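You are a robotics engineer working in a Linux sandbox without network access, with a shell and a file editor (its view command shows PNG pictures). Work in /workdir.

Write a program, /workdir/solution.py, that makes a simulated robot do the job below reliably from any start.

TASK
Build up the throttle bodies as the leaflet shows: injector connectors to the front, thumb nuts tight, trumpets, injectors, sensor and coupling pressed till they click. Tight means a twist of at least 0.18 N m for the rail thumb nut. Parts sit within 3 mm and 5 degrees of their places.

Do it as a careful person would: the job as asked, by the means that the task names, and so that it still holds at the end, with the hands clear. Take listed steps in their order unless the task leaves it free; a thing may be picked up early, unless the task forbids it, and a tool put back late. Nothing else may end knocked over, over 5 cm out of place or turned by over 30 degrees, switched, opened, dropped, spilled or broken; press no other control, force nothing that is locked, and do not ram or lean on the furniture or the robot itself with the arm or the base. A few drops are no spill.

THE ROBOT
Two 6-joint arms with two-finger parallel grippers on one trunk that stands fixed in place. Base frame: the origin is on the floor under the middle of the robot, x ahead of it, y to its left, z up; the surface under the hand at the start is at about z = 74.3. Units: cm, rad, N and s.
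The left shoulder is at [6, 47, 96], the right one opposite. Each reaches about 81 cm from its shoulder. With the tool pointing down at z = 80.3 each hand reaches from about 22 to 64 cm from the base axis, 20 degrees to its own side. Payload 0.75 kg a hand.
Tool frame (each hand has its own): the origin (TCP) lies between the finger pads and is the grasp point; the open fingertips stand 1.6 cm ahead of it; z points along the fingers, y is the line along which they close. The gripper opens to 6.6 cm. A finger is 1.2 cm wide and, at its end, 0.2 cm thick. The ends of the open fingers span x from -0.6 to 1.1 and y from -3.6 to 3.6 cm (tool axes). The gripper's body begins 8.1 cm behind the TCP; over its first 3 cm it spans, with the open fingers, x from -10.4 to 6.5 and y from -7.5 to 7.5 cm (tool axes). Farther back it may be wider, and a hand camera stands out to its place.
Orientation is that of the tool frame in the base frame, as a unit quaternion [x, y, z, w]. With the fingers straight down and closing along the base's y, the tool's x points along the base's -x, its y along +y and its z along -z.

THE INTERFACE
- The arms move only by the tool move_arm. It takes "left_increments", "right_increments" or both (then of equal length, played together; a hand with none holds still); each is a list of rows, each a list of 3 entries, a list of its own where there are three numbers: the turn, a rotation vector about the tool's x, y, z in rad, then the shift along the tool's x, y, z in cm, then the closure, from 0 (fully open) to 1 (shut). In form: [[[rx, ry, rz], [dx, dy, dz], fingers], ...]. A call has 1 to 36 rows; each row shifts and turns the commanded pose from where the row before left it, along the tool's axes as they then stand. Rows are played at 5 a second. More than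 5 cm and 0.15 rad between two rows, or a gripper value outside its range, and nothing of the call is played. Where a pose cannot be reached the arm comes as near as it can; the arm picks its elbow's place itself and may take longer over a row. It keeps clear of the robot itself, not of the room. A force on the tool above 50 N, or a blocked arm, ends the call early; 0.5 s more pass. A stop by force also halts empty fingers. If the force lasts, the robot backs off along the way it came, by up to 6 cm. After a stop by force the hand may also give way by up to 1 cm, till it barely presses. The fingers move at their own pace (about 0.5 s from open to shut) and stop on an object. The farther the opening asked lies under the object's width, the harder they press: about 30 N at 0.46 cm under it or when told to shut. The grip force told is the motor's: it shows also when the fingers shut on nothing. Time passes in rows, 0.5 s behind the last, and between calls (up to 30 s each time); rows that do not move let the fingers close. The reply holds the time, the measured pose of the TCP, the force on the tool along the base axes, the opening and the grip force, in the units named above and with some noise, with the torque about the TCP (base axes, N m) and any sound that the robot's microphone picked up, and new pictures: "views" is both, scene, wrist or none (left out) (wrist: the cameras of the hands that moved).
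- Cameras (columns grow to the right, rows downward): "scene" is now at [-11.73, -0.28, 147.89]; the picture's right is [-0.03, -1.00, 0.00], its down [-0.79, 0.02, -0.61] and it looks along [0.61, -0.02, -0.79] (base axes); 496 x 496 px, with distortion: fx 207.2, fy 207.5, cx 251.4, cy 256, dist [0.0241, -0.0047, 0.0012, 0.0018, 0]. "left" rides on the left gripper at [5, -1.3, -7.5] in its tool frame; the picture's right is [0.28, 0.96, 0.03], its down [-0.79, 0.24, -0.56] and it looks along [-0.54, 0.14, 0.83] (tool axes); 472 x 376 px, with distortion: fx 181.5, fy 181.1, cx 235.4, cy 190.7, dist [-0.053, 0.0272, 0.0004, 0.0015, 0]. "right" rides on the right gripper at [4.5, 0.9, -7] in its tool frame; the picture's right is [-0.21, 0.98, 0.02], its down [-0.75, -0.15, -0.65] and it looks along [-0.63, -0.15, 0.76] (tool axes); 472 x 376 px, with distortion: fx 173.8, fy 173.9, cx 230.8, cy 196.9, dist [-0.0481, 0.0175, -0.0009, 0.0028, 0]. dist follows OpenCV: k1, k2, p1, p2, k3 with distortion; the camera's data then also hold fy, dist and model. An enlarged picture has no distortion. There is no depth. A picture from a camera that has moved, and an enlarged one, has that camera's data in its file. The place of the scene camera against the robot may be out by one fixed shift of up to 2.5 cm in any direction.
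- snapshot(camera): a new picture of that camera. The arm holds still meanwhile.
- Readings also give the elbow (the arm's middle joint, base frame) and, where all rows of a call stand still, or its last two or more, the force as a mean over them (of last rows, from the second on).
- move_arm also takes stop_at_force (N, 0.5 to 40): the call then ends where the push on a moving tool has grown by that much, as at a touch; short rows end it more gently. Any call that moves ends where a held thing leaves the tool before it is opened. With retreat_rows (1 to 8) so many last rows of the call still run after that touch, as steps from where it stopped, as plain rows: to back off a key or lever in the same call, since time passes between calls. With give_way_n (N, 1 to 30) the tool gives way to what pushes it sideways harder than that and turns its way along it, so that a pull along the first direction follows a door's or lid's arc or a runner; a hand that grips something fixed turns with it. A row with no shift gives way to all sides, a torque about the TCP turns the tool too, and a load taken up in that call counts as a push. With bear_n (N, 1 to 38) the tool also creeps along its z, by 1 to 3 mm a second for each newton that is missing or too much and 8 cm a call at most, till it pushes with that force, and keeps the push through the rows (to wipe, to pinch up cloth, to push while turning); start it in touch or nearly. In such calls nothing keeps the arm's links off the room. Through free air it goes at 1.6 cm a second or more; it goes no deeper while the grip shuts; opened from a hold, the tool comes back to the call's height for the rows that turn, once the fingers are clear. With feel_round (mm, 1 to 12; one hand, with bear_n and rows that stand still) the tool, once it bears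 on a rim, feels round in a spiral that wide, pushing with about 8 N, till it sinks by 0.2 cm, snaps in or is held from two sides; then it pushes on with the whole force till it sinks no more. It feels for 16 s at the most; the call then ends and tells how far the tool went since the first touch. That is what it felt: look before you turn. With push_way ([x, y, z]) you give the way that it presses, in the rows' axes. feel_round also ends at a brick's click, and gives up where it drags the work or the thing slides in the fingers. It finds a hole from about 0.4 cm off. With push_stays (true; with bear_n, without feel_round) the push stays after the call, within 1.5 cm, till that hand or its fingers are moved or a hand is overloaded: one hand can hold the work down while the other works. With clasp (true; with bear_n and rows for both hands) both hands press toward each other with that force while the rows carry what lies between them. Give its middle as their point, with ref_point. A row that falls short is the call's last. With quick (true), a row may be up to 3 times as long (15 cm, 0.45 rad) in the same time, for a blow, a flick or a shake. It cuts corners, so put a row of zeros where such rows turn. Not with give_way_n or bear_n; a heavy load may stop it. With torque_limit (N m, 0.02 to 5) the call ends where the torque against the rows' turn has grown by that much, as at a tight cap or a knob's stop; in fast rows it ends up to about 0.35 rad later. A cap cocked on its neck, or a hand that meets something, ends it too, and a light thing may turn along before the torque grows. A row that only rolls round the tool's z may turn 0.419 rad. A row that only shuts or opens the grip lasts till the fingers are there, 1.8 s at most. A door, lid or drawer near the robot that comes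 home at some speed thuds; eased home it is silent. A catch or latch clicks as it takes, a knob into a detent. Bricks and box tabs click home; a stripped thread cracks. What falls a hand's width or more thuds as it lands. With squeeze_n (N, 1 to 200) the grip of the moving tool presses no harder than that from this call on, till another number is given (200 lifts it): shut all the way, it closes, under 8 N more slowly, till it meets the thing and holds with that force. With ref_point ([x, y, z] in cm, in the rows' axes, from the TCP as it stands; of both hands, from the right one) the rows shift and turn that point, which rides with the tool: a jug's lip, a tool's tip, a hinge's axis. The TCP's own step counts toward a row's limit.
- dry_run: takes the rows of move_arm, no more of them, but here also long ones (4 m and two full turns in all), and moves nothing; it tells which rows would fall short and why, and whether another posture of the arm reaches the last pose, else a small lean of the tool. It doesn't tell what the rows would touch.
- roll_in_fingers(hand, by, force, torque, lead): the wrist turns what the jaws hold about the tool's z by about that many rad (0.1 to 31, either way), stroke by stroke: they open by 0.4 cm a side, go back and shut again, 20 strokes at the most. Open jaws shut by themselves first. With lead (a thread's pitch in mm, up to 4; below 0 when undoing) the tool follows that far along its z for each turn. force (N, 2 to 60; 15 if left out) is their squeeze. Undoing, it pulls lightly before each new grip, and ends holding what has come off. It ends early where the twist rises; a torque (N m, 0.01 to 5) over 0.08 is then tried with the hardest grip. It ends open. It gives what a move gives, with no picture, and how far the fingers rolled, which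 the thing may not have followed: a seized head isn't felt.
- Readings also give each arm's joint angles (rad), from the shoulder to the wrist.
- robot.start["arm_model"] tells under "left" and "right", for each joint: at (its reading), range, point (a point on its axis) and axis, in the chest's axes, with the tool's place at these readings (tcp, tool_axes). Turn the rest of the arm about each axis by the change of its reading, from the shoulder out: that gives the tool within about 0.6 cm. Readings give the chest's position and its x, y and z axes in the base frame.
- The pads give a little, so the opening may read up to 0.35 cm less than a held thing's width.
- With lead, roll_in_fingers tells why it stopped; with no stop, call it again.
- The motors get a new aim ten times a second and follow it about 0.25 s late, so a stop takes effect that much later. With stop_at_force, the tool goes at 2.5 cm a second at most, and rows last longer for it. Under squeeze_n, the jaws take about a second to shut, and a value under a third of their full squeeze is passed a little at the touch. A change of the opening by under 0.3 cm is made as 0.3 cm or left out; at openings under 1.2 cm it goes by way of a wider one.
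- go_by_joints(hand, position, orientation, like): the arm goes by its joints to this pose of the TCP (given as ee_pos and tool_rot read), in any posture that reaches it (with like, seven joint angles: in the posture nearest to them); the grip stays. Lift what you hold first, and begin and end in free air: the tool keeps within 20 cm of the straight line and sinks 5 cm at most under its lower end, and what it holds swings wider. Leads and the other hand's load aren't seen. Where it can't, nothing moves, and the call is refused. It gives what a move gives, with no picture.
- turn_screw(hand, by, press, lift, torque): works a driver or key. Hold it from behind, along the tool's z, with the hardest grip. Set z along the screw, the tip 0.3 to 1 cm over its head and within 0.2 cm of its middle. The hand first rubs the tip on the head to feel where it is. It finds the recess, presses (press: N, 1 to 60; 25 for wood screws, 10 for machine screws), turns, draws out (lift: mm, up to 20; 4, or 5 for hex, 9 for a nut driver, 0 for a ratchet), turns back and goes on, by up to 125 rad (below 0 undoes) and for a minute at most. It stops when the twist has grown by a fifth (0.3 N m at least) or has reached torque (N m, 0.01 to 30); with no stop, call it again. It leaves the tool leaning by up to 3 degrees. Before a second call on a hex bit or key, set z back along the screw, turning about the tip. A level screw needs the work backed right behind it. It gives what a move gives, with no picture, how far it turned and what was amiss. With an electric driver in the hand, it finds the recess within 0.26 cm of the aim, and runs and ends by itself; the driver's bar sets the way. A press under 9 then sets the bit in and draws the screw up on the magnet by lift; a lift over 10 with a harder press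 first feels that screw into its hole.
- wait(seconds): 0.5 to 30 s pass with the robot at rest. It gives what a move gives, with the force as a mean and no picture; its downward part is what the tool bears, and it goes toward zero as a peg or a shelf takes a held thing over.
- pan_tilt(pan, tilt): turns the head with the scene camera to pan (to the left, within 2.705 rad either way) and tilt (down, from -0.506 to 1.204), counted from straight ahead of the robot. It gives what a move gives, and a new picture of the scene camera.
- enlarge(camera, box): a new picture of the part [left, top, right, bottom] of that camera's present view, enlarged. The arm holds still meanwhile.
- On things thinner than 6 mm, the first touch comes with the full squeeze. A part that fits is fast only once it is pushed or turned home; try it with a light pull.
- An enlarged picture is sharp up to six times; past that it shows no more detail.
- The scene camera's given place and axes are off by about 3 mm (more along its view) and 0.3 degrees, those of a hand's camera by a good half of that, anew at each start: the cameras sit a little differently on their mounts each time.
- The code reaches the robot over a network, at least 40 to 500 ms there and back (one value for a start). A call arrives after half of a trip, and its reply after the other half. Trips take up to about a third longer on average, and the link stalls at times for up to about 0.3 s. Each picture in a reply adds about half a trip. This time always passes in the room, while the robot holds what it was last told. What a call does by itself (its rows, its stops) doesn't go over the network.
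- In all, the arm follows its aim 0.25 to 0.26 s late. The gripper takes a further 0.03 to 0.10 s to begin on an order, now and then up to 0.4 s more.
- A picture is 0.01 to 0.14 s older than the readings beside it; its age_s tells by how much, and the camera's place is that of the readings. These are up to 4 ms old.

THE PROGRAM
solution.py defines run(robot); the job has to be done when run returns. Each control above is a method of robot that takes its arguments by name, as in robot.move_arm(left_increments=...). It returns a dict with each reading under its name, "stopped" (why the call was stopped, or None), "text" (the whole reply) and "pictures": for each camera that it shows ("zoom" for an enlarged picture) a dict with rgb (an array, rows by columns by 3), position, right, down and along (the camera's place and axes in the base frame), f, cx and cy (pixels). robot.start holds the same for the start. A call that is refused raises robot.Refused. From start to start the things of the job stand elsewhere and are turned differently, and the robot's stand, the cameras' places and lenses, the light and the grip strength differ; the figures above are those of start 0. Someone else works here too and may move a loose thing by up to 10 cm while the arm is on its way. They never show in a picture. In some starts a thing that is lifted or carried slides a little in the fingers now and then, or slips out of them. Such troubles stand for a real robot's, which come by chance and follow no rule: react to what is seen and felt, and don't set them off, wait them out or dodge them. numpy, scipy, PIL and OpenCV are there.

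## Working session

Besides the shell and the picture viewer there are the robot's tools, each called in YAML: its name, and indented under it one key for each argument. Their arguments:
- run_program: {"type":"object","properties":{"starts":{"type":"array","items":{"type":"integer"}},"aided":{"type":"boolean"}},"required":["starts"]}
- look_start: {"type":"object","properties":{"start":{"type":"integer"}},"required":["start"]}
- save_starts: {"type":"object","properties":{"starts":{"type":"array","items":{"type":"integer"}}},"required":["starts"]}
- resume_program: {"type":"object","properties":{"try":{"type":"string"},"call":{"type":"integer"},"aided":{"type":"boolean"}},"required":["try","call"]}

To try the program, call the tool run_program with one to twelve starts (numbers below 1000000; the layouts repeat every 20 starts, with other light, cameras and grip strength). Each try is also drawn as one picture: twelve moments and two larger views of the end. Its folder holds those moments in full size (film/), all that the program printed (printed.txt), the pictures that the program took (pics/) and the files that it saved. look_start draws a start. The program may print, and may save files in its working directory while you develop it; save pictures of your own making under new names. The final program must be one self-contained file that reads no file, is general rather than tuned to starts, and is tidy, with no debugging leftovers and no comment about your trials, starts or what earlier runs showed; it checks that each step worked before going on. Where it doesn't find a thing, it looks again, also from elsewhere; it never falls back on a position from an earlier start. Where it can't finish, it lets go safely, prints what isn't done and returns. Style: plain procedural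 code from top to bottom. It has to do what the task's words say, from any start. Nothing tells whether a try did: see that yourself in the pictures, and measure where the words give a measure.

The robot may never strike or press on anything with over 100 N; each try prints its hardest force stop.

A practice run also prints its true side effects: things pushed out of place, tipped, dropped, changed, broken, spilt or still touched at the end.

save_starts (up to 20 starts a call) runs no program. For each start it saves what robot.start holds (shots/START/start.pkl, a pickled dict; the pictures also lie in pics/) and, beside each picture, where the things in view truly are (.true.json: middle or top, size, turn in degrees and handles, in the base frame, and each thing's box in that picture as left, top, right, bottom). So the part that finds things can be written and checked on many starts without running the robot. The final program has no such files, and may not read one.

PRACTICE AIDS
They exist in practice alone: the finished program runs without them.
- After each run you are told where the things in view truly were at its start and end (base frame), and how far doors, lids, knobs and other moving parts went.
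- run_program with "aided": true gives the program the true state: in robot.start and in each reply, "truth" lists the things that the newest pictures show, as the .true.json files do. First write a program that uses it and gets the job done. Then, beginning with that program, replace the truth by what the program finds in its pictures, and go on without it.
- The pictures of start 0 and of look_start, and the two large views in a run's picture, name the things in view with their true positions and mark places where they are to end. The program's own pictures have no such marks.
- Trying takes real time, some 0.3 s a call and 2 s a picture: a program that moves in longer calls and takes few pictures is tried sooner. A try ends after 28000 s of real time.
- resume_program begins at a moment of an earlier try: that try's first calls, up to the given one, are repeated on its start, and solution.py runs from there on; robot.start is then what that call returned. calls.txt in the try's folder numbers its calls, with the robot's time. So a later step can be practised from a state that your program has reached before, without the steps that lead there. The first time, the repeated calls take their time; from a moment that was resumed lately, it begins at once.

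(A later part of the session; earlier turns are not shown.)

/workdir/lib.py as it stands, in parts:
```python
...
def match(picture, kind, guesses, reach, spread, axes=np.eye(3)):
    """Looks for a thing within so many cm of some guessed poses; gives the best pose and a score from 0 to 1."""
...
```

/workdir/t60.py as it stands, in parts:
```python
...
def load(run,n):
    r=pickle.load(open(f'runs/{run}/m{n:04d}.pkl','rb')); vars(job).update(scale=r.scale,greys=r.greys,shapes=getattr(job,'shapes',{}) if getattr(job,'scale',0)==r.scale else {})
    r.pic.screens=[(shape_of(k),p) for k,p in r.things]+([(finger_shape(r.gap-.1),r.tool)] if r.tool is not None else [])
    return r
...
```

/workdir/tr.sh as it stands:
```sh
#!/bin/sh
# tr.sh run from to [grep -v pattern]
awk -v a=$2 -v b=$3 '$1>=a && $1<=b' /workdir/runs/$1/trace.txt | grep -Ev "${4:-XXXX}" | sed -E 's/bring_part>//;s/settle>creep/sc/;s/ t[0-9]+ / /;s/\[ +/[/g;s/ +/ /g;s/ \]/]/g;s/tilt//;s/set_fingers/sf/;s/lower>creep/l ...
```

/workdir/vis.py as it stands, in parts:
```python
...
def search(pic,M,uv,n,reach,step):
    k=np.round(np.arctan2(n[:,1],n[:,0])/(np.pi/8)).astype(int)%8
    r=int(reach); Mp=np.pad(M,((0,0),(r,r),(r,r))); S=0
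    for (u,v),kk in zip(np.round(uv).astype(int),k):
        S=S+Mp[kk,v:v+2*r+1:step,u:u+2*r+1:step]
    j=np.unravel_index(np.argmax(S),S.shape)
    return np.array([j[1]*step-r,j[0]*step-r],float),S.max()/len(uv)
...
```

View /workdir/runs/049_start260/film.png

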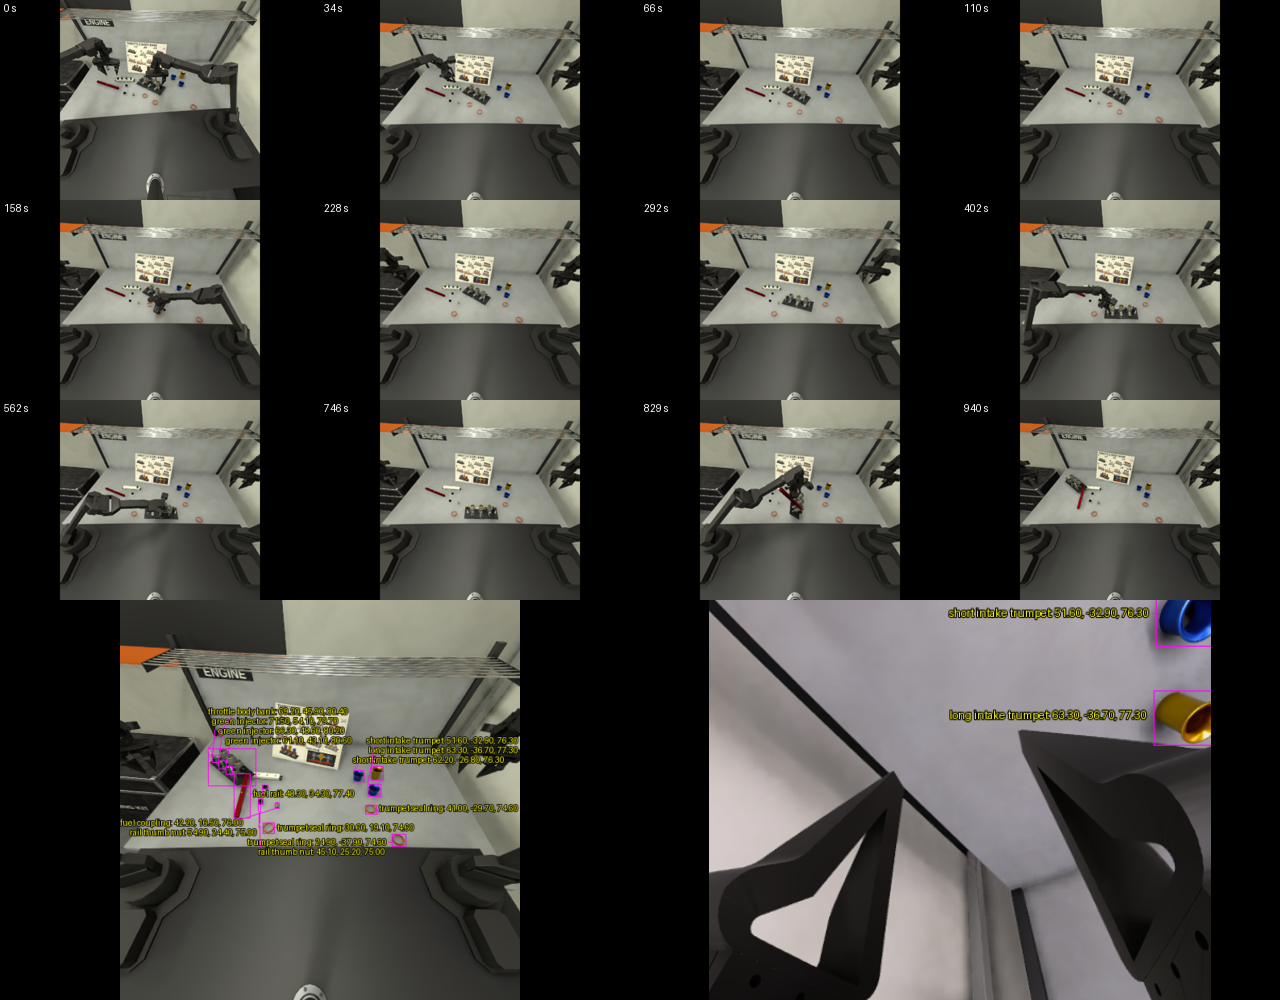

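```bash
cd /workdir && cat dabs.py; cat > rl2.py <<'E'
import sys,re,glob,pickle,numpy as np
for d in sorted(glob.glob('runs/%s*'%sys.argv[1])):
    out=[];sc=None
    try: import lib; sc=pickle.load(open(d+'/log.pkl','rb'))['states']['-2'][1]['scale']
    except Exception as e: continue
    for l in open(d+'/trace.txt'):
        m=re.match(r'(\d+) t\d+ (\S+) (\w) rail p\[(.*?)\] tilt\[(.*?)\] yaw(\S+) F\[(.*?)\]',l)
        if m and ('seek' in m[2]):
            z=float(m[4].split()[2])/sc-6.8; F=list(map(int,m[7].split()))
            if 'lower' in m[2]: out.append(f'{z:.1f}')
            elif 'settle' not in m[2]: out.append(f'^{z:.1f}|')
            h=m[3]
        if 'PRINT' in l and out and out[-1][0]!='=' : out.append('!')
        if 'SITS rail' in l: out.append('=%.1f'%(float(re.search(r'\[(.*?)\]',l)[1].split()[2])/sc-6.8))
    if out: print(d[-3:],h,' '.join(out)[:330])
E
python3 rl2.py 049; python3 rl2.py 048
```

```text
import sys,re,glob,collections
res=collections.defaultdict(list)
for pre in sys.argv[1:]:
  for d in sorted(glob.glob(f'runs/{pre}*')):
    n=0
    for l in open(d+'/trace.txt'):
        w=l.split()
        if len(w)>4 and re.search('insert>seek(>creep)?$',w[2]): n+=1
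        if len(w)>4 and w[2].endswith('insert>draw_off>relax'): res[w[4]].append(n); n=0
for k,v in res.items(): print(k,v)
260 l 3.8 3.4 3.2 3.2 3.0 3.0 2.5 2.5 2.5 ^2.5| ! ! ! ! ! ! ! ! ! ! ! ! ! ! !
261 l 3.9 3.6 3.3 3.0 2.6 2.4 1.8 1.5 1.2 0.9 0.2 0.0 -0.1 -0.1 -0.1 =0.3
263 r 4.0 3.6 3.4 2.8 2.6 2.4 2.0 2.0 =2.2 3.7 3.3 3.0 2.7 2.4 2.1 1.8 1.3 1.0 0.6 0.2 -0.1 -0.4 -0.4 -0.4 =0.2
264 l 4.3 4.2 ^4.2| 4.2 4.0 3.8 3.6 3.6 3.6 ^4.3| 4.0 3.9 3.6 3.2 3.2 2.8 2.7 2.8 ^2.8| 3.6 3.6 3.6 ^4.2| 4.0 3.7 3.6 3.6 ^4.7| 3.9 3.6 3.6 3.6 ^4.3| 4.2 3.8 3.7 3.6 3.6 ^4.5| 3.9 3.8 3.7 3.7 ^4.8| 4.0 3.6 3.4 3.0 2.5 2.0 1.8 1.6 1.0 0.8 0.2 0.1 0.0 0.0 =0.0
269 l 3.8 3.5 3.2 2.8 2.7 2.4 2.0 1.8 1.4 1.1 0.7 0.3 -0.0 -0.2 -0.2 =-0.0
271 l 3.9 3.6 3.6 3.3 3.0 2.9 2.6 2.3 2.1 =2.0 =1.7 =1.7 =1.8 =2.0 =2.0 =2.0 =2.0 =2.3 =2.3 3.9 3.8 3.5 3.3 2.9 2.8 2.7 2.5 ^5.3| 3.8 3.6 3.4 3.3 3.3 3.3 ^5.1| 3.8 3.6 3.3 3.3 3.3 ^4.7| 4.0 3.5 3.3 3.3 3.0 2.7 2.7 2.3 2.0 2.0 =2.5 4.0 3.8 3.6 3.5 3.4 ^4.5| 3.9 3.5 3.4 3.4 ^4.3| 4.1 3.4 3.5 3.1 3.0 2.6 2.6 2.6 ^2.5| ! 3.4 3.4 2.5 2.1 1
274 r 4.0 3.5 3.4 3.1 3.1 3.1 ^4.1| 3.9 3.9 3.4 3.2 3.1 3.1 ^3.9| 4.1 3.7 3.3 3.1 3.1 2.5 2.2 2.2 2.2 =2.4 4.0 3.6 3.4 3.2 2.8 2.3 1.9 1.6 1.3 1.0 0.6 0.3 -0.0 -0.3 -0.4 =0.0
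275 l 3.9 3.6 3.5 3.4 3.2 3.2 3.0 2.6 2.3 2.3 =2.3 3.7 3.5 3.5 2.8 2.4 2.1 1.7 1.4 1.0 0.7 0.3 0.1 -0.1 -0.1 =-0.0
278 l 3.8 3.6 3.2 3.2 3.2 ^3.6| 4.0 3.9 3.3 3.2 3.2 3.2 ^4.1| 4.0 3.8 3.3 3.1 2.9 2.4 2.3 2.2 =2.1 =2.1 =2.1
279 l 3.9 3.8 3.7 3.6 3.6 2.7 2.4 1.9 1.5 1.2 0.8 0.5 0.3 0.2 -0.1 -0.1 =-0.6
241 l 3.7 3.4 3.3 3.3 3.2 ^3.2| 3.3 3.3 ^3.4| 3.1 3.0 3.0 2.5 2.5 2.5 ^2.5| 2.5 2.3 ^2.3| 2.2 1.6 1.4 1.1 ^1.1| 1.0 0.4 0.3 0.2 -0.1 -0.3 -0.3 -0.3 =0.3
243 l 3.6 3.4 3.1 2.3 2.0 1.7 1.3 0.9 0.7 0.3 -0.1 -0.2 -0.4 -0.5 =0.1
246 l 3.8 3.6 3.5 3.3 3.1 3.1 ^3.3| 3.1 3.1 3.1 ^3.4| 3.3 3.1 3.1 ^3.2| 3.1 3.0 3.0 ^3.2| 3.1 3.1 3.1 ^3.1| 3.0 3.0 ^3.2| 3.1 3.0 ^3.1| 3.0 2.6 2.4 2.3 2.1 2.1 ^2.1| 2.1 2.1 ^2.1| 2.1 2.0 3.5 3.4 3.3 3.0 3.0 2.7 2.6 ^2.8| 2.8 2.6 2.4 2.2 ^2.2| 2.2 2.2 ^2.2| 1.9 1.6 1.4 1.3 1.0 0.8 0.4 0.3 -0.2 -0.4 -0.6 =-0.1
248 l 3.2 3.0 2.9 2.4 2.2 1.6 1.5 1.2 0.9 0.5 0.2 0.0 -0.2 =0.2
250 l 4.0 3.7 3.1 3.0 2.7 2.4 2.1 1.6 1.2 0.9 0.5 0.3 -0.1 -0.4 -0.4 -0.4 =-0.1
253 r 3.9 3.7 ^3.9| 3.7 ^3.8| 3.7 3.5 3.3 2.9 2.5 2.4 2.5 ^2.4| 2.4 ^2.4| 2.0 1.6 1.3 1.0 0.8 0.6 0.2 0.1 =0.0
254 l 3.8 3.6 3.5 3.5 ^3.5| 3.5 3.5 ^3.5| 3.5 3.5 ^3.5| 3.4 3.3 3.2 3.2 3.2 ^3.2| 3.2 3.1 ^3.2| 2.9 2.5 2.2 1.9 1.5 1.2 0.7 0.3 -0.1 =-0.0
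258 l 3.9 3.6 3.4 3.4 3.4 ^3.5| 3.4 3.4 ^3.5| 3.4 3.4 ^3.5| 3.5 3.4 ^3.4| 3.4 3.4 ^3.6| 3.4 3.2 2.8 2.4 2.3 2.0 1.6 1.3 1.0 0.6 0.4 0.1 -0.2 -0.2 -0.2 =-0.0
259 l 3.7 3.4 3.4 2.9 2.6 2.5 ^2.6| 2.5 2.5 ^2.5| 2.5 2.5 ^2.5| 2.5 2.5 ^2.5| 2.5 2.5 ^2.5| 2.5 2.5 ^2.5| 2.5 ^2.5| 2.5 2.5 ^2.5| 2.5 ^2.6| 2.5 2.5 !
```

```bash
cd /workdir && grep -n "STUD_X\|RAIL_Y\|BODY_X\|BODY_Y" src/b_shapes.py src/a_geometry.py | head; sed -n '/^def build_shape/,/^def finger_shape/p' src/b_shapes.py | head -70; grep -n "^def" src/b_shapes.py
```

```text
src/b_shapes.py:65:BODY_X, BODY_Y, RAIL_Y, STUD_X, SENSOR_XY = (7.5, 0, -7.5), 2.2, -3.4, (11.5, -11.5), (-13.0, 3.0)
src/b_shapes.py:71:    'bank': ([(x, BODY_Y, BODY) for x in BODY_X] + [(x, RAIL_Y, SOCKET) for x in BODY_X] + [(*SENSOR_XY, SOCKET)]
src/b_shapes.py:72:             + [(x, RAIL_Y, POST) for x in STUD_X],
src/b_shapes.py:74:             + [box((x - 0.94, x + 0.94), (-2.48, 0), (0.8, 3.0), 's') for x in BODY_X]
src/b_shapes.py:84:             + [(x, 0, [(0.35, 2.01, 's'), (0, 2.01, 's')]) for x in STUD_X],
6:def box(xs, ys, zs, colour):
10:def make_shape(lathes=(), blocks=(), scale=1.0, mesh=0.25):
47:def fractions(length, mesh):
52:def circle(radius, mesh):
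57:def trumpet(height, colour):
97:def shape_of(kind):
105:def finger_shape(gap):
115:def hidden(shape, points, eye):
138:def contour(shape, eye, stride):
```

```bash
cd /workdir && grep -h "SITS rail" runs/049_start{263,271,274,275,278}/trace.txt | cut -c1-100; ./tr.sh 049_start278 440 520 'sc |EVENT' | cut -c1-125 | tail -62
```

```text
473 SITS rail [-0.16 -3.29  8.62] [2.9 0.7] 179.9
519 SITS rail [ 0.02 -3.28  6.69] [1.3 0.1] -179.6
543 SITS rail [-0.01 -3.04  8.07] [ 1.1 -0.9] 2.2
562 SITS rail [-0.02 -3.01  7.84] [ 1.6 -2.4] 1.3
581 SITS rail [-0.   -3.01  7.84] [ 1.6 -3.2] 1.4
600 SITS rail [-0.   -3.01  7.89] [ 1.6 -3.6] 1.4
619 SITS rail [-0.02 -3.03  8.09] [ 2.2 -4.4] 1.7
638 SITS rail [-0.03 -3.01  8.14] [ 2.4 -5.2] 1.4
657 SITS rail [-0.01 -3.01  8.13] [ 1.8 -5.7] 1.3
676 SITS rail [-0.   -3.01  8.13] [ 1.3 -6. ] 1.0
695 SITS rail [ 0.   -3.02  8.35] [ 1.  -7.3] 0.9
714 SITS rail [ 0.04 -3.    8.36] [-0.4 -8.7] 0.4
803 SITS rail [ 0.16 -3.14  8.59] [-2.9 -0.4] -0.4
668 SITS rail [ 0.02 -3.35  8.98] [5.7 2.7] 0.9
711 SITS rail [-0.01 -3.28  6.68] [-1.1  0.1] -0.3
423 SITS rail [-0.01 -3.19  8.53] [-5.8  0.3] -0.2
472 SITS rail [ 0.05 -2.96  6.37] [ 0.5 -6.1] 0.4
465 SITS rail [ 0.01 -3.19  8.9 ] [ 6.8 -5.1] 1.1
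484 SITS rail [ 0.02 -3.16  8.92] [ 6.6 -6.6] 0.9
503 SITS rail [ 0.04 -3.18  8.89] [ 5.5 -6.8] 1.1
449 seek>lo l rail p[0.34 -3.27 10.61] [-1.3 -0.2] yaw0.7 F[0 1 1] gap1.94 g32.9 T-0.01 
450 seek>lo l rail p[0.18 -3.2 10.13] [-0.7 -0.5] yaw0.6 F[-2 4 0] gap1.94 g33.5 T-0.02 
451 seek>lo l rail p[0.13 -3.22 9.93] [-0.4 -0.5] yaw0.6 F[-3 7 1] gap1.94 g33.1 T-0.07 
452 seek>lo l rail p[0.11 -3.4 9.71] [-0.5 0.3] yaw0.7 F[-3 8 2] gap1.94 g32.8 T0.07 
453 seek>lo l rail p[0.14 -3.41 9.24] [-0.1 0.1] yaw0.8 F[-4 8 2] gap1.94 g33.0 T0.07 
454 seek>lo l rail p[0.18 -3.38 9.08] [-0.1 -0.1] yaw0.8 F[-3 7 5] gap1.94 g32.8 T0.02 
455 seek>lo l rail p[0.19 -3.35 9.06] [-0.2 -0.2] yaw0.7 F[-1 1 13] gap1.94 g32.6 T-0.01 
456 SEE see_load l rail [0.01 -0.2 0.11 7.53 -0.06 -0.33] q 0.86
457 insert>draw_off>relax l rail p[0.16 -3.33 9.2] [7.4 -0.4] yaw0.4 F[0 0 -2] gap1.94 g33.0 T-0.08 
458 insert>draw_off>sf l - p[-1.92 -3.4 9.49] [-0.2 -1.6] yaw-178.4 F[1 -2 -1] gap3.23 g0.1 T0.01 
459 insert>draw_off>creep l - p[-1.83 -3.39 12.87] [1.3 -1.1] yaw-179.1 F[0 -3 -4] gap3.23 g0.1 T-0.03 
461 hover>park>travel l - p[-61.51 6.36 27.76] [-1. -0.3] yaw-70.5 F[1 0 4] gap3.23 g0.1 T0.01 
463 inspect>hover>travel r - p[0.3 -3.31 15.31] [-2.4 0.8] yaw-26.1 F[2 2 3] gap5.48 g0.0 T-0.03 
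464 SEE see_bank r bank [0.19 0.49 0.23 0.29 0.04 -0.54] q 0.64
465 SEE inspect r rail [0.01 -0. 0.49 -0.54 -4.77 0.09] q 0.77
465 SITS rail [0.01 -3.19 8.9] [6.8 -5.1] 1.1
467 grip>park>travel r - p[55.01 5.57 27.23] [-0.1 0.3] yaw-110.8 F[2 -1 3] gap5.48 g0.0 T-0.01 
469 pick>grip>travel l - p[-2.06 -3.52 14.67] [2.8 5.9] yaw-179.7 F[1 -2 4] gap4.53 g0.0 T0.02 
470 SEE see_loose l rail [-0.26 -0.59 -0.13 0.17 0.02 -0.07] q 0.84
470 SEE see_loose l rail [-0.03 0.75 0.2 0.16 0.02 0.03] q 0.71
470 PRINT Trying again: the rail does not lie as it did
471 recover>relax l - p[-2.07 -3.54 14.69] [2.8 5.8] yaw-179.5 F[-3 8 -3] gap4.53 g0.0 T-0.07 
472 recover>sf l - p[-2.05 -3.57 14.69] [2.9 5.7] yaw-179.5 F[-3 7 -2] gap6.03 g0.1 T0.01 
473 recover>glide l - p[-2. -3.46 16.15] [3.1 6.] yaw-179.0 F[1 1 -5] gap6.03 g0.0 T-0.03 
477 survey>park>travel l - p[-61.31 5.8 26.91] [0.2 0.5] yaw-70.0 F[0 0 4] gap6.03 g0.0 T-0.05 
480 SEE bank_in s bank [0.38 -0.59 0.02 0.01 0.02 0.31] q 0.61
482 inspect>hover>travel r - p[-0.03 -3.6 15.36] [-2.1 1.1] yaw-26.3 F[1 2 3] gap5.48 g0.1 T-0.02 
483 SEE see_bank r bank [-0.38 0.55 0.2 0.25 0.09 -0.27] q 0.62
484 SEE inspect r rail [0.14 -0.01 0.5 -0.12 -1.51 -0.31] q 0.78
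484 SITS rail [0.02 -3.16 8.92] [6.6 -6.6] 0.9
486 grip>park>travel r - p[54.97 5.67 27.72] [-0.1 0.4] yaw-110.5 F[2 -2 4] gap5.48 g0.1 T0.03 
488 pick>grip>travel l - p[-2.37 -3.44 14.79] [3.5 7.5] yaw179.7 F[2 -2 3] gap4.53 g0.0 T0.01 
489 SEE see_loose l rail [-0.19 -0.73 -0.15 0.15 0.02 0.12] q 0.82
489 SEE see_loose l rail [0.06 0.74 -0.5 0.17 -0.01 0.13] q 0.72
489 PRINT Trying again: the rail does not lie as it did
490 recover>relax l - p[-2.38 -3.49 14.76] [3.5 7.4] yaw179.7 F[-2 1 -1] gap4.53 g0.0 T0.03 
491 recover>sf l - p[-2.16 -3.42 14.75] [4.1 7.5] yaw179.7 F[1 -4 0] gap6.03 g0.1 T0.03 
492 recover>glide l - p[-2.17 -3.31 16.33] [4.1 7.9] yaw179.6 F[-1 1 -5] gap6.03 g0.0 T0.0 
496 survey>park>travel l - p[-61.4 5.96 26.89] [0.5 0.5] yaw-70.2 F[2 1 4] gap6.03 g0.1 T-0.02 
499 SEE bank_in s bank [0.39 -0.57 0.02 0.01 0.01 0.27] q 0.61
501 inspect>hover>travel r - p[0.05 -3.31 15.12] [-1.6 1.3] yaw-26.5 F[2 3 2] gap5.48 g0.1 T-0.04 
502 SEE see_bank r bank [-0.37 0.53 0.18 0.25 0.06 -0.19] q 0.62
503 SEE inspect r rail [0.15 -0.01 0.48 -1.22 -0.2 0.11] q 0.77
503 SITS rail [0.04 -3.18 8.89] [5.5 -6.8] 1.1
504 pick>grip>travel r - p[-1.88 -3.81 14.31] [-6.8 7.2] yaw1.7 F[1 2 4] gap4.49 g0.1 T-0.05 
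505 SEE see_loose r rail [0.01 0.44 0.11 -0.09 0. -0.32] q 0.73
505 SEE see_loose r rail [0.1 0.22 -0.54 -0.05 0. 0.56] q 0.74
506 grip>sc r - p[-2.19 -3.59 12.09] [-6.3 7.2] yaw1.7 F[-2 -6 1] gap3.19 g0.0 T-0.05 
507 grip>sc r - p[-2.6 -3.29 12.16] [-7.5 8.] yaw1.7 F[-2 -5 1] gap3.19 g0.1 T-0.07 
508 grip>sc r - p[-2.76 -3.05 11.01] [-7.6 7.9] yaw1.6 F[-1 -2 3] gap3.19 g0.2 T0.0 
509 grip>sc r - p[-2.65 -3.09 10.63] [-7.1 8.] yaw1.6 F[0 -3 2] gap3.19 g0.1 T0.05 
510 grip>sc r - p[-2.74 -3.25 9.31] [-6.8 7.4] yaw1.4 F[1 0 2] gap3.19 g0.1 T-0.05 
511 pick>grip>sf r - p[-2.76 -3.3 9.25] [-6.8 7.3] yaw1.1 F[-1 -1 2] gap2.0 g33.2 T-0.03 
512 pick>creep r rail p[0.22 -3.95 8.62] [2.9 -4.9] yaw3.2 F[6 18 -21] gap1.96 g32.9 T0.28 
513 SEE see_load r rail [-0.04 0.15 0.5 2.25 0.06 0.75] q 0.74
514 insert>travel r rail p[0.06 -3.97 11.65] [1. 0.6] yaw1.4 F[1 6 -5] gap1.96 g32.8 T0.07 
515 SEE see_bank r bank [0.34 -0.79 -0.8 0.13 -0.38 0.32] q 0.37
516 SEE bank_in s bank [0.42 -1.9 0. -0. 0.01 -0.11] q 0.3
516 PRINT Trying again: the bank is not where it was
518 recover>relax r rail p[0.05 -4.04 11.67] [1. 0.8] yaw1.5 F[-4 -8 -9] gap1.94 g32.5 T0.16 
519 SEE see_load r rail [-0.1 0.33 -0.31 5.15 0.17 -0.94] q 0.74
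520 recover>glide r rail p[0.03 -4.5 13.18] [3.7 3.3] yaw1.7 F[1 1 -21] gap2.05 g32.5 T0.5 
```

```bash
cd /workdir && sed -n 65,95p src/b_shapes.py | cut -c1-170; ./tr.sh 049_start261 478 492 'sc ' | cut -c1-135;  ./tr.sh 049_start261 519 526 'sc ' | cut -c1-135
```

```text
BODY_X, BODY_Y, RAIL_Y, STUD_X, SENSOR_XY = (7.5, 0, -7.5), 2.2, -3.4, (11.5, -11.5), (-13.0, 3.0)
BODY = [(2.68, 0.8, 's'), (2.68, 1.12, 's'), (2.5, 1.3, 'S'), (2.5, 6.22, 's'), (2.4, 6.32, 'S'), (1.98, 6.32, 'S'),
        (1.98, 7.87, 's'), (1.86, 8.0, 'S'), (1.62, 8.0, 's'), (1.62, 4.8, 'N'), (0, 4.8, 'y')]
SOCKET = [(1.21, 0.8, 's'), (1.21, 3.6, 's'), (0.42, 3.6, 's'), (0.42, 2.3, 'S'), (0, 2.3, 's')]
POST = [(0.7, 0.8, 's'), (0.7, 6.8, 's'), (0.25, 6.8, 'S'), (0.25, 10.4, 's'), (0, 10.4, 's')]
PLANS = {
    'bank': ([(x, BODY_Y, BODY) for x in BODY_X] + [(x, RAIL_Y, SOCKET) for x in BODY_X] + [(*SENSOR_XY, SOCKET)]
             + [(x, RAIL_Y, POST) for x in STUD_X],
             [box((-15, 15), (-5.96, 5.96), (0, 0.8), 'k'), box((10.8, 11.3), (0.2, 4.2), (2.7, 6.7), 'S')]
             + [box((x - 0.94, x + 0.94), (-2.48, 0), (0.8, 3.0), 's') for x in BODY_X]
             + [box((x - 1.4, x + 1.4), (1.34, 3.06), (2.3, 3.1), 's') for x in (-3.75, 3.75)]),
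    'rack': ([], [box((-9.6, 9.6), (-1.8, 1.8), (0.35, 1.8), 's'), box((-11, 11), (-1.7, 1.7), (0, 0.3), 'k')]),
    'sensor': ([(0, 0, [(0, 0, 's'), (0.33, 0, 's'), (0.33, 1.2, 'S'), (1.1, 1.2, 'k'), (1.1, 3.2, 'k'),
                        (0.9, 3.4, 'k'), (0.6, 3.4, 'k'), (0.6, 4.1, 'y'), (0.5, 4.2, 'y'), (0, 4.2, 'y')])], []),
    'injector': ([(0, 0, [(0, 0, 's'), (0.33, 0, 's'), (0.33, 1.2, 'S'), (0.8, 1.2, 's'), (0.8, 2.4, 's'),
                          (0.8, 4.1, 'g'), (0.7, 4.2, 'g'), (0.45, 4.2, 'g'), (0.45, 4.75, 's'), (0.45, 4.97, 'n'),
                          (0.45, 5.24, 's'), (0.3, 5.4, 's'), (0, 5.4, 's')])],
                 [box((-0.57, 0.57), (-1.9, -0.6), (2.83, 3.75), 'k')]),
    'rail': ([(0, 0, [(0.4, 2.0, 's'), (0.4, 3.1, 's'), (0.29, 3.2, 's'), (0, 3.2, 's')])]
             + [(x, 0, [(0.35, 2.01, 's'), (0, 2.01, 's')]) for x in STUD_X],
             [box((-12.78, 12.78), (-1, 1), (0, 2.0), 'r')]),
    'nut': ([(0, 0, [(0.33, 0, 'k'), (0.75, 0, 'k'), (0.75, 0.5, 'K'), (1.27, 0.5, 'k'), (1.27, 1.37, 'k'),
                     (1.0, 1.5, 'k'), (0.33, 1.5, 'k'), (0.33, 0, 'K')])], []),
    'coupling': ([(0, 0, [(0, 0, 's'), (0.42, 0, 'k'), (0.9, 0, 's'), (0.9, 0.37, 's'), (0.9, 1.15, 'k'),
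                          (0.9, 2.28, 's'), (0.79, 2.4, 's'), (0.54, 2.4, 's'), (0.54, 3.24, 'y'), (0.39, 3.4, 'y'),
                          (0, 3.4, 'y')])], []),
    'ring': ([(0, 0, [(2.03, 0, 'o'), (2.48, 0, 'o'), (2.48, 0.69, 'o'), (2.03, 0.69, 'o'), (2.03, 0, 'O')])], []),
    'short trumpet': (trumpet(4.0, 'b'), []),
    'long trumpet': (trumpet(6.2, 'a'), []),
}

478 SEE see_loose l rail [-0.39 0.4 -0.25 -0.06 0.21 0.2] q 0.86
478 SEE see_loose l rail [-0.02 -0.11 0.17 -0.13 0.22 0.] q 0.87
479 grip>sc l - p[-39.31 23.92 3.39] [0.1 -1.6] yaw-15.4 F[-2 -1 2] gap3.18 g0.1 T-0.01 
480 grip>sc l - p[-39.51 24.22 3.29] [-0.3 -0.8] yaw-15.2 F[0 0 2] gap3.18 g0.0 T0.0 
481 grip>sc l - p[-39.61 24.23 2.03] [0.3 -1.1] yaw-14.8 F[-1 0 3] gap3.18 g0.0 T-0.03 
482 grip>sc l - p[-39.66 24.08 0.37] [0.3 -1.5] yaw-15.0 F[-3 1 2] gap3.18 g0.0 T0.02 
483 grip>sc l - p[-39.69 24.27 0.32] [-0.2 -0.8] yaw-15.0 F[-2 1 2] gap3.18 g0.0 T0.02 
484 grip>sc l - p[-39.55 24.25 0.31] [0.2 -0.9] yaw-15.2 F[-1 0 2] gap3.18 g0.0 T-0.01 
485 pick>grip>sf l - p[-39.55 24.25 0.31] [0.2 -0.9] yaw-15.1 F[-2 1 2] gap1.9 g33.8 T0.02 
486 EVENT move_arm {'stopped in row 7 (left hand)': 'the held thing left the tool; the commanded pose is now the measured one'} stopped
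486 pick>creep l rail p[-41.46 24.88 3.3] [-0.3 0.] yaw-15.3 F[5 -2 1] gap0.0 g25.5 T0.0 
486 PRINT Trying again: a move was stopped: stopped in row 7 (left hand): the held thing left the tool; the commanded pose is now the m
487 recover>relax l rail p[-41.44 25.12 3.58] [-0.2 -0.2] yaw-15.3 F[-3 1 -3] gap0.0 g26.0 T0.0 
488 SEE see_load l rail [-0.08 -0.05 0.02 2.68 -0.7 9.05] q 0.2
489 SEE see_load l rail [-0.21 -0.32 -1.76 -45.68 12.68 0.2] q 0.51
490 recover>glide l rail p[-39.96 25.02 11.52] [-45.5 10.6] yaw-16.3 F[-1 1 -5] gap0.0 g25.9 T0.01 
519 grip>sc l - p[-39.34 24.14 3.27] [0.1 -1.5] yaw-14.6 F[-1 -1 3] gap3.2 g0.0 T0.01 
520 grip>sc l - p[-39.48 24.18 1.94] [-0.2 -1.6] yaw-14.5 F[-2 0 3] gap3.2 g0.0 T0.03 
521 grip>sc l - p[-39.5 24.38 0.51] [0.1 -1.2] yaw-14.3 F[1 0 3] gap3.2 g0.0 T-0.03 
522 pick>grip>sf l - p[-39.52 24.38 0.5] [0.1 -1.2] yaw-14.3 F[-3 0 4] gap1.9 g32.9 T0.02 
523 EVENT move_arm {'stopped in row 9 (left hand)': 'the held thing left the tool; the commanded pose is now the measured one'} stopped
523 pick>creep l rail p[-41.58 24.54 3.97] [-0.2 0.9] yaw-14.5 F[5 -1 0] gap0.0 g25.6 T-0.05 
523 PRINT Trying again: a move was stopped: stopped in row 9 (left hand): the held thing left the tool; the commanded pose is now the m
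524 recover>relax l rail p[-41.56 24.69 4.13] [-0.2 0.8] yaw-14.5 F[-2 0 -3] gap0.0 g25.6 T0.02 
525 SEE see_load l rail [-0.4 -0.13 0.13 4.69 -0.83 5.64] q 0.23
526 SEE see_load l rail [-0.15 -0.92 1.43 48.32 -11.05 -4.7] q 0.47
```

```bash
cd /workdir && grep MARK runs/049_start265/trace.txt | tr '\n' ' '; ./tr.sh 049_start265 165 222 'xx' | cut -c1-125
```

```text
55 MARK -2 187 MARK -1 604 MARK 0 165 SEE see_bank r bank [0.2 0. -0.05 0.1 -0.03 0.04] q 0.63
166 slide_bank>sc r - p[11.31 -3.34 3.35] [0.9 -0.1] yaw69.6 F[0 -1 2] gap3.38 g0.0 T0.04 
167 slide_bank>sc r - p[11.1 -3.36 3.3] [0.2 -0.2] yaw70.1 F[-1 -1 2] gap3.38 g0.1 T0.03 
168 slide_bank>sc r - p[10.83 -3.22 3.26] [-0.8 -0.3] yaw70.0 F[2 2 3] gap3.38 g0.0 T0.04 
169 slide_bank>sc r - p[10.98 -3.03 3.44] [-0.6 0.2] yaw69.4 F[5 5 -4] gap3.38 g0.1 T-0.01 
170 slide_bank>sc r - p[10.98 -3.03 3.44] [-0.6 0.2] yaw69.4 F[6 6 -3] gap3.38 g0.0 T-0.03 
171 slide_bank>sc r - p[11.18 -3.09 3.47] [0.3 0.3] yaw69.5 F[3 4 -3] gap3.38 g0.0 T0.0 
172 slide_bank>sc r - p[11.18 -3.21 3.47] [0.3 0.] yaw69.8 F[5 5 -3] gap3.38 g0.0 T0.01 
173 slide_bank>sc r - p[11.16 -3.24 3.46] [0.3 -0.1] yaw69.8 F[2 3 -3] gap3.38 g0.1 T0.02 
174 bring_bank>slide_bank>sf r - p[11.08 -3.28 3.45] [0. -0.2] yaw69.8 F[3 3 -1] gap1.29 g33.4 T0.02 
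175 bring_bank>slide_bank l - p[-5.65 -15.16 3.32] [15.5 5.6] yaw-158.8 F[9 -11 -2] gap1.29 g33.0 T0.15 
175 bring_bank>slide_bank r - p[14.7 -8.4 3.41] [-0.7 0.] yaw71.1 F[6 9 1] gap1.29 g32.6 T0.27 
176 bring_bank>slide_bank>relax l - p[-5.63 -15.21 3.31] [15.6 5.5] yaw-159.0 F[1 -1 0] gap1.29 g33.2 T0.01 
176 bring_bank>slide_bank>relax r - p[14.71 -8.43 3.41] [-0.6 -0.] yaw71.1 F[3 2 0] gap1.29 g33.0 T0.03 
177 bring_bank>slide_bank>sf l - p[-10.55 -3.25 3.31] [16.6 0.5] yaw-176.7 F[0 1 -2] gap3.8 g0.1 T0.02 
178 bring_bank>slide_bank>glide l - p[-10.59 -3.31 10.45] [16.3 0.5] yaw-176.7 F[-1 1 -5] gap3.8 g0.1 T0.07 
179 bring_bank>slide_bank>sf r - p[10.84 -2.96 3.41] [-0.7 0.3] yaw53.3 F[3 3 -1] gap3.8 g0.0 T0.02 
180 bring_bank>slide_bank>glide r - p[10.83 -3.03 10.31] [-0.9 0.7] yaw53.3 F[-1 -2 -5] gap3.8 g0.0 T-0.02 
182 survey>park>travel l - p[-63.79 4.43 26.19] [-0. 0.3] yaw-68.2 F[2 1 3] gap3.8 g0.1 T-0.03 
184 survey>park>travel r - p[52.58 7.86 26.11] [-0. -0.] yaw-108.4 F[2 0 4] gap3.8 g0.0 T0.04 
187 SEE bank_in s bank [0.47 0.3 0.03 -0.01 0.01 0.2] q 0.68
187 MARK -1
190 SEE bank_in s bank [0. 0. 0.03 -0.01 0.01 -0.] q 0.68
191 pick>grip>travel l - p[-38.21 23.61 7.3] [-0.1 0.8] yaw-118.3 F[2 0 3] gap4.48 g0.1 T0.02 
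192 SEE see_loose l sensor [-0.68 0.12 -0.07 0.12 0.24 0.06] q 0.65
193 grip>sc l - p[-38.43 22.9 4.75] [-0.5 -1.6] yaw-119.0 F[-6 1 2] gap3.38 g0.1 T0.01 
194 grip>sc l - p[-38.77 23.36 5.2] [0. -0.7] yaw-118.3 F[9 -2 -2] gap3.38 g0.1 T0.02 
195 grip>sc l - p[-38.56 23.3 5.22] [-0.1 -0.7] yaw-118.2 F[-9 3 1] gap3.38 g0.1 T0.01 
196 grip>sc l - p[-38.25 23.22 3.65] [-0.7 -1.2] yaw-118.5 F[-6 2 2] gap3.38 g0.0 T0.02 
197 grip>sc l - p[-38.33 23.19 3.42] [-0.4 -1.4] yaw-118.6 F[-8 3 1] gap3.38 g0.0 T-0.02 
198 grip>sc l - p[-38.56 23.2 2.16] [-0.4 -1.6] yaw-118.7 F[-7 2 2] gap3.38 g0.1 T-0.01 
199 pick>grip>sf l - p[-38.48 23.23 2.16] [-0.2 -1.5] yaw-118.7 F[-7 1 3] gap1.94 g33.3 T0.0 
200 pick>creep l sensor p[-38.52 23.08 2.74] [0. 0.2] yaw91.8 F[0 0 -5] gap1.94 g32.9 T0.03 
201 SEE see_load l sensor [0.05 0.02 0.12 0.11 -0.09 0.03] q 0.87
202 insert>travel l sensor p[-12.55 3.1 5.48] [-0.8 -0.5] yaw150.4 F[1 -2 2] gap1.94 g33.0 T-0.02 
203 SEE see_bank l bank [-0.48 -0.37 0.29 -0.33 0.8 0.36] q 0.72
204 SEE see_load l sensor [-0.01 0.01 -0.02 -0.18 -0.25 -0.06] q 0.87
205 seek>sc l sensor p[-12.52 2.68 3.88] [-0.1 -0.4] yaw150.0 F[1 -1 3] gap1.94 g33.0 T-0.03 
206 seek>sc l sensor p[-12.4 2.6 3.81] [-0.5 -0.2] yaw149.9 F[-2 2 3] gap1.94 g33.1 T0.01 
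207 seek>sc l sensor p[-12.56 2.77 3.81] [-0.3 -0.2] yaw149.9 F[-2 3 1] gap1.94 g33.1 T-0.03 
208 seek>sc l sensor p[-12.4 3. 3.8] [-0.7 -0.8] yaw150.3 F[0 -2 2] gap1.94 g32.8 T-0.06 
209 seek>sc l sensor p[-12.59 2.75 3.73] [-0.3 -0.2] yaw150.0 F[-4 5 1] gap1.94 g33.3 T0.04 
210 seek>sc l sensor p[-12.56 2.78 3.74] [-0.4 -0.3] yaw150.0 F[4 -5 -4] gap1.94 g32.9 T-0.01 
211 seek>lo l sensor p[-12.5 2.83 3.53] [-0.8 -0.1] yaw150.1 F[1 2 2] gap1.94 g32.8 T-0.01 
212 seek>lo l sensor p[-12.51 2.86 3.24] [-0.4 -0.1] yaw150.1 F[0 2 4] gap1.94 g32.9 T-0.02 
213 seek>lo l sensor p[-12.52 2.94 3.19] [-0.4 -0.4] yaw150.1 F[-4 8 10] gap1.94 g33.0 T0.01 
214 insert>seek l sensor p[-12.49 2.65 3.7] [-0.5 -0.1] yaw150.0 F[7 -7 -4] gap1.94 g32.6 T-0.01 
215 seek>sc l sensor p[-12.53 2.57 4.1] [-0.6 -0.3] yaw150.0 F[4 -5 -3] gap1.94 g33.1 T0.01 
216 seek>sc l sensor p[-12.68 2.54 4.06] [-0.3 -0.2] yaw150.0 F[-5 7 0] gap1.94 g33.7 T0.01 
217 seek>sc l sensor p[-12.59 2.65 3.99] [-0.3 -0.6] yaw150.0 F[-6 8 2] gap1.94 g33.5 T0.06 
218 seek>sc l sensor p[-12.45 3.04 4.01] [-1.1 -1.] yaw150.0 F[-1 0 2] gap1.94 g33.6 T-0.04 
219 seek>sc l sensor p[-12.41 2.98 4.02] [-1.3 -0.6] yaw150.1 F[1 -2 1] gap1.94 g33.1 T0.03 
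220 seek>sc l sensor p[-12.77 2.76 4.01] [-0.3 -0.4] yaw150.3 F[0 1 2] gap1.94 g32.7 T-0.01 
221 seek>sc l sensor p[-12.69 2.7 3.99] [-0.3 -0.3] yaw150.3 F[-1 3 2] gap1.94 g33.1 T-0.02 
222 seek>sc l sensor p[-12.67 2.78 3.99] [-0.3 -0.5] yaw150.1 F[-2 4 2] gap1.94 g32.8 T0.04 
```

```bash
cd /workdir && awk '$1>=200 && $1<=604' runs/049_start265/trace.txt | awk '{if($0~/lower>creep/){last=$0} else {if(last!="")print last; last=""; if($0!~/settle>creep|insert>seek l/) print}}' | sed -E 's/bring_part>//;s/ t[0-9]+ / /;s/\[ +/[/g;s/ +/ /g;s/ \]/]/g;s/tilt//;s/seek>lower>creep l sensor/lo/;s/ gap.*T[-0-9.]+//;s/yaw[-0-9.]+//' | cut -c1-110 | head -70; python3 -c "
import lib,pickle; print(pickle.load(open('runs/049_start265/log.pkl','rb'))['states']['-2'][1]['scale'])"
```

```text
200 pick>creep l sensor p[-38.52 23.08 2.74] [0. 0.2]  F[0 0 -5] 
201 SEE see_load l sensor [0.05 0.02 0.12 0.11 -0.09 0.03] q 0.87
202 insert>travel l sensor p[-12.55 3.1 5.48] [-0.8 -0.5]  F[1 -2 2] 
203 SEE see_bank l bank [-0.48 -0.37 0.29 -0.33 0.8 0.36] q 0.72
204 SEE see_load l sensor [-0.01 0.01 -0.02 -0.18 -0.25 -0.06] q 0.87
213 lo p[-12.52 2.94 3.19] [-0.4 -0.4]  F[-4 8 10] 
230 lo p[-12.53 2.95 2.31] [-0.2 -0.8]  F[-1 5 13] 
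231 SEE see_load l sensor [0.04 0.01 -0.03 0.9 0.13 0.25] q 0.87
232 insert>press l sensor p[-12.58 2.98 2.2] [0.6 -0.3]  F[-1 4 18] 
233 insert>press l sensor p[-12.58 2.98 2.19] [0.6 -0.3]  F[1 3 22] 
234 insert>press l sensor p[-12.58 2.99 2.19] [0.6 -0.3]  F[-3 6 24] 
235 insert>press l sensor p[-12.59 2.98 2.18] [0.6 -0.3]  F[-3 6 27] 
236 insert>press l sensor p[-12.59 2.98 2.18] [0.6 -0.3]  F[-3 6 30] 
237 insert>press l sensor p[-12.59 3. 2.18] [0.6 -0.4]  F[-1 4 32] 
238 insert>press l sensor p[-12.59 3. 2.17] [0.6 -0.4]  F[-2 6 37] 
239 insert>press l sensor p[-12.59 3.01 2.16] [0.6 -0.4]  F[0 2 41] 
240 insert>press l sensor p[-12.59 3.01 2.16] [0.6 -0.4]  F[0 1 43] 
241 insert>press l sensor p[-12.58 2.98 2.19] [0.6 -0.3]  F[-6 9 14] 
242 insert>draw_off>relax l sensor p[-12.58 2.98 2.2] [0.6 -0.3]  F[-1 0 2] 
243 insert>draw_off>set_fingers l - p[-12.5 2.94 3.79] [1.2 -0.5]  F[-1 1 -1] 
244 insert>draw_off>creep l - p[-12.55 2.88 7.2] [1.7 -0.2]  F[2 -3 -4] 
245 inspect>hover>travel l - p[-12.48 2.51 10.15] [0.5 1.7]  F[1 -1 3] 
246 SEE see_bank l bank [0.08 -0. 0.14 -0. 0.68 -0.02] q 0.71
247 SEE inspect l sensor [0.04 0.08 -1.48 -0.77 0.04 0.05] q 0.83
247 SITS sensor [-12.55 2.93 2.41] [-0.1 -0.3] 150.2
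257 mount>push_home>set_fingers l - p[-12.51 2.93 5.74] [0.2 0.8]  F[0 -1 2] 
258 mount>push_home>press l - p[-12.51 2.93 5.73] [0.2 0.8]  F[-2 2 6] 
259 mount>push_home>press l - p[-12.51 2.93 5.73] [0.2 0.8]  F[-3 3 11] 
260 mount>push_home>press l - p[-12.51 2.93 5.72] [0.2 0.9]  F[-2 3 16] 
261 mount>push_home>press l - p[-12.51 2.93 5.72] [0.2 0.9]  F[-3 4 21] 
262 mount>push_home>press l - p[-12.51 2.94 5.71] [0.3 0.9]  F[-2 1 23] 
263 mount>push_home>press l - p[-12.52 2.95 5.7] [0.3 0.9]  F[0 -2 35] 
264 mount>push_home>press l - p[-12.52 2.94 5.7] [0.2 0.9]  F[-1 2 32] 
265 mount>push_home>press l - p[-12.52 2.94 5.7] [0.2 0.9]  F[-2 3 34] 
266 mount>push_home>press l - p[-12.53 2.94 5.69] [0.2 0.9]  F[-1 1 36] 
267 mount>push_home>press l - p[-12.52 2.95 5.69] [0.2 1.]  F[1 -1 40] 
268 mount>push_home>press l - p[-12.52 2.95 5.67] [0.3 1.]  F[2 -2 47] 
269 mount>push_home>press l - p[-12.52 2.93 5.72] [-0.3 0.8]  F[-3 2 1] 
270 push_home>draw_off>relax l - p[-12.51 2.83 5.82] [-0.4 0.5]  F[-5 6 -7] 
271 push_home>draw_off>set_fingers l - p[-12.56 2.91 5.81] [-0.5 0.7]  F[-3 4 -2] 
272 push_home>draw_off>creep l - p[-12.55 2.98 9.15] [0.6 1.5]  F[4 -6 -3] 
273 inspect>hover>travel l - p[-12.57 2.55 10.23] [1.3 1.2]  F[1 -1 2] 
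274 SEE see_bank l bank [0.01 0.01 0.15 -0.02 0.68 0.11] q 0.69
275 SEE inspect l sensor [0.04 0.04 -1.49 -0.11 0.1 0.] q 0.84
275 SITS sensor [-12.54 2.92 2.41] [-0.2 -0.2] 150.2
287 mount>push_home>set_fingers l - p[-12.59 2.94 5.71] [-0.4 0.7]  F[-3 5 2] 
288 mount>push_home>press l - p[-12.59 2.94 5.7] [-0.4 0.7]  F[2 -1 6] 
289 mount>push_home>press l - p[-12.58 2.95 5.7] [-0.4 0.8]  F[3 -1 13] 
290 mount>push_home>press l - p[-12.59 2.95 5.69] [-0.4 0.8]  F[-2 4 15] 
291 mount>push_home>press l - p[-12.59 2.95 5.69] [-0.4 0.8]  F[-2 4 19] 
292 mount>push_home>press l - p[-12.59 2.95 5.69] [-0.4 0.8]  F[1 2 23] 
293 mount>push_home>press l - p[-12.59 2.95 5.68] [-0.4 0.8]  F[2 -1 27] 
294 mount>push_home>press l - p[-12.59 2.96 5.67] [-0.4 0.9]  F[3 -3 32] 
295 mount>push_home>press l - p[-12.59 2.97 5.66] [-0.4 0.9]  F[5 -5 41] 
296 mount>push_home>press l - p[-12.58 2.94 5.7] [-0.4 0.8]  F[3 -2 8] 
297 push_home>draw_off>relax l - p[-12.59 2.93 5.71] [-0.5 0.8]  F[-1 1 -4] 
298 push_home>draw_off>set_fingers l - p[-12.64 2.89 5.71] [-0.6 0.6]  F[-2 3 -2] 
299 push_home>draw_off>creep l - p[-12.66 2.85 9.11] [0.2 1.5]  F[5 -5 -3] 
300 inspect>hover>travel l - p[-12.69 2.41 10.14] [1. 1.2]  F[-2 1 2] 
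301 SEE see_bank l bank [0.07 0.02 0.13 -0.02 0.7 0.01] q 0.71
302 SEE inspect l sensor [0.04 0.02 -1.55 0.15 -0.04 -0.01] q 0.86
302 SITS sensor [-12.53 2.93 2.35] [-0.1 -0.2] 150.2
314 mount>push_home>set_fingers l - p[-12.59 2.97 5.57] [0.2 0.9]  F[3 -6 -1] 
315 mount>push_home>press l - p[-12.59 2.96 5.57] [0.2 0.9]  F[3 -6 0] 
316 mount>push_home>press l - p[-12.59 2.96 5.57] [0.2 0.9]  F[3 -6 3] 
317 mount>push_home>press l - p[-12.59 2.96 5.56] [0.2 0.9]  F[4 -8 5] 
318 mount>push_home>press l - p[-12.59 2.96 5.56] [0.2 0.9]  F[2 -5 10] 
319 mount>push_home>press l - p[-12.59 2.96 5.55] [0.2 0.9]  F[2 -4 13] 
320 mount>push_home>press l - p[-12.59 2.96 5.55] [0.2 0.9]  F[2 -3 14] 
321 mount>push_home>press l - p[-12.59 2.97 5.55] [0.2 0.9]  F[2 -4 22] 
0.9556850637933196
```

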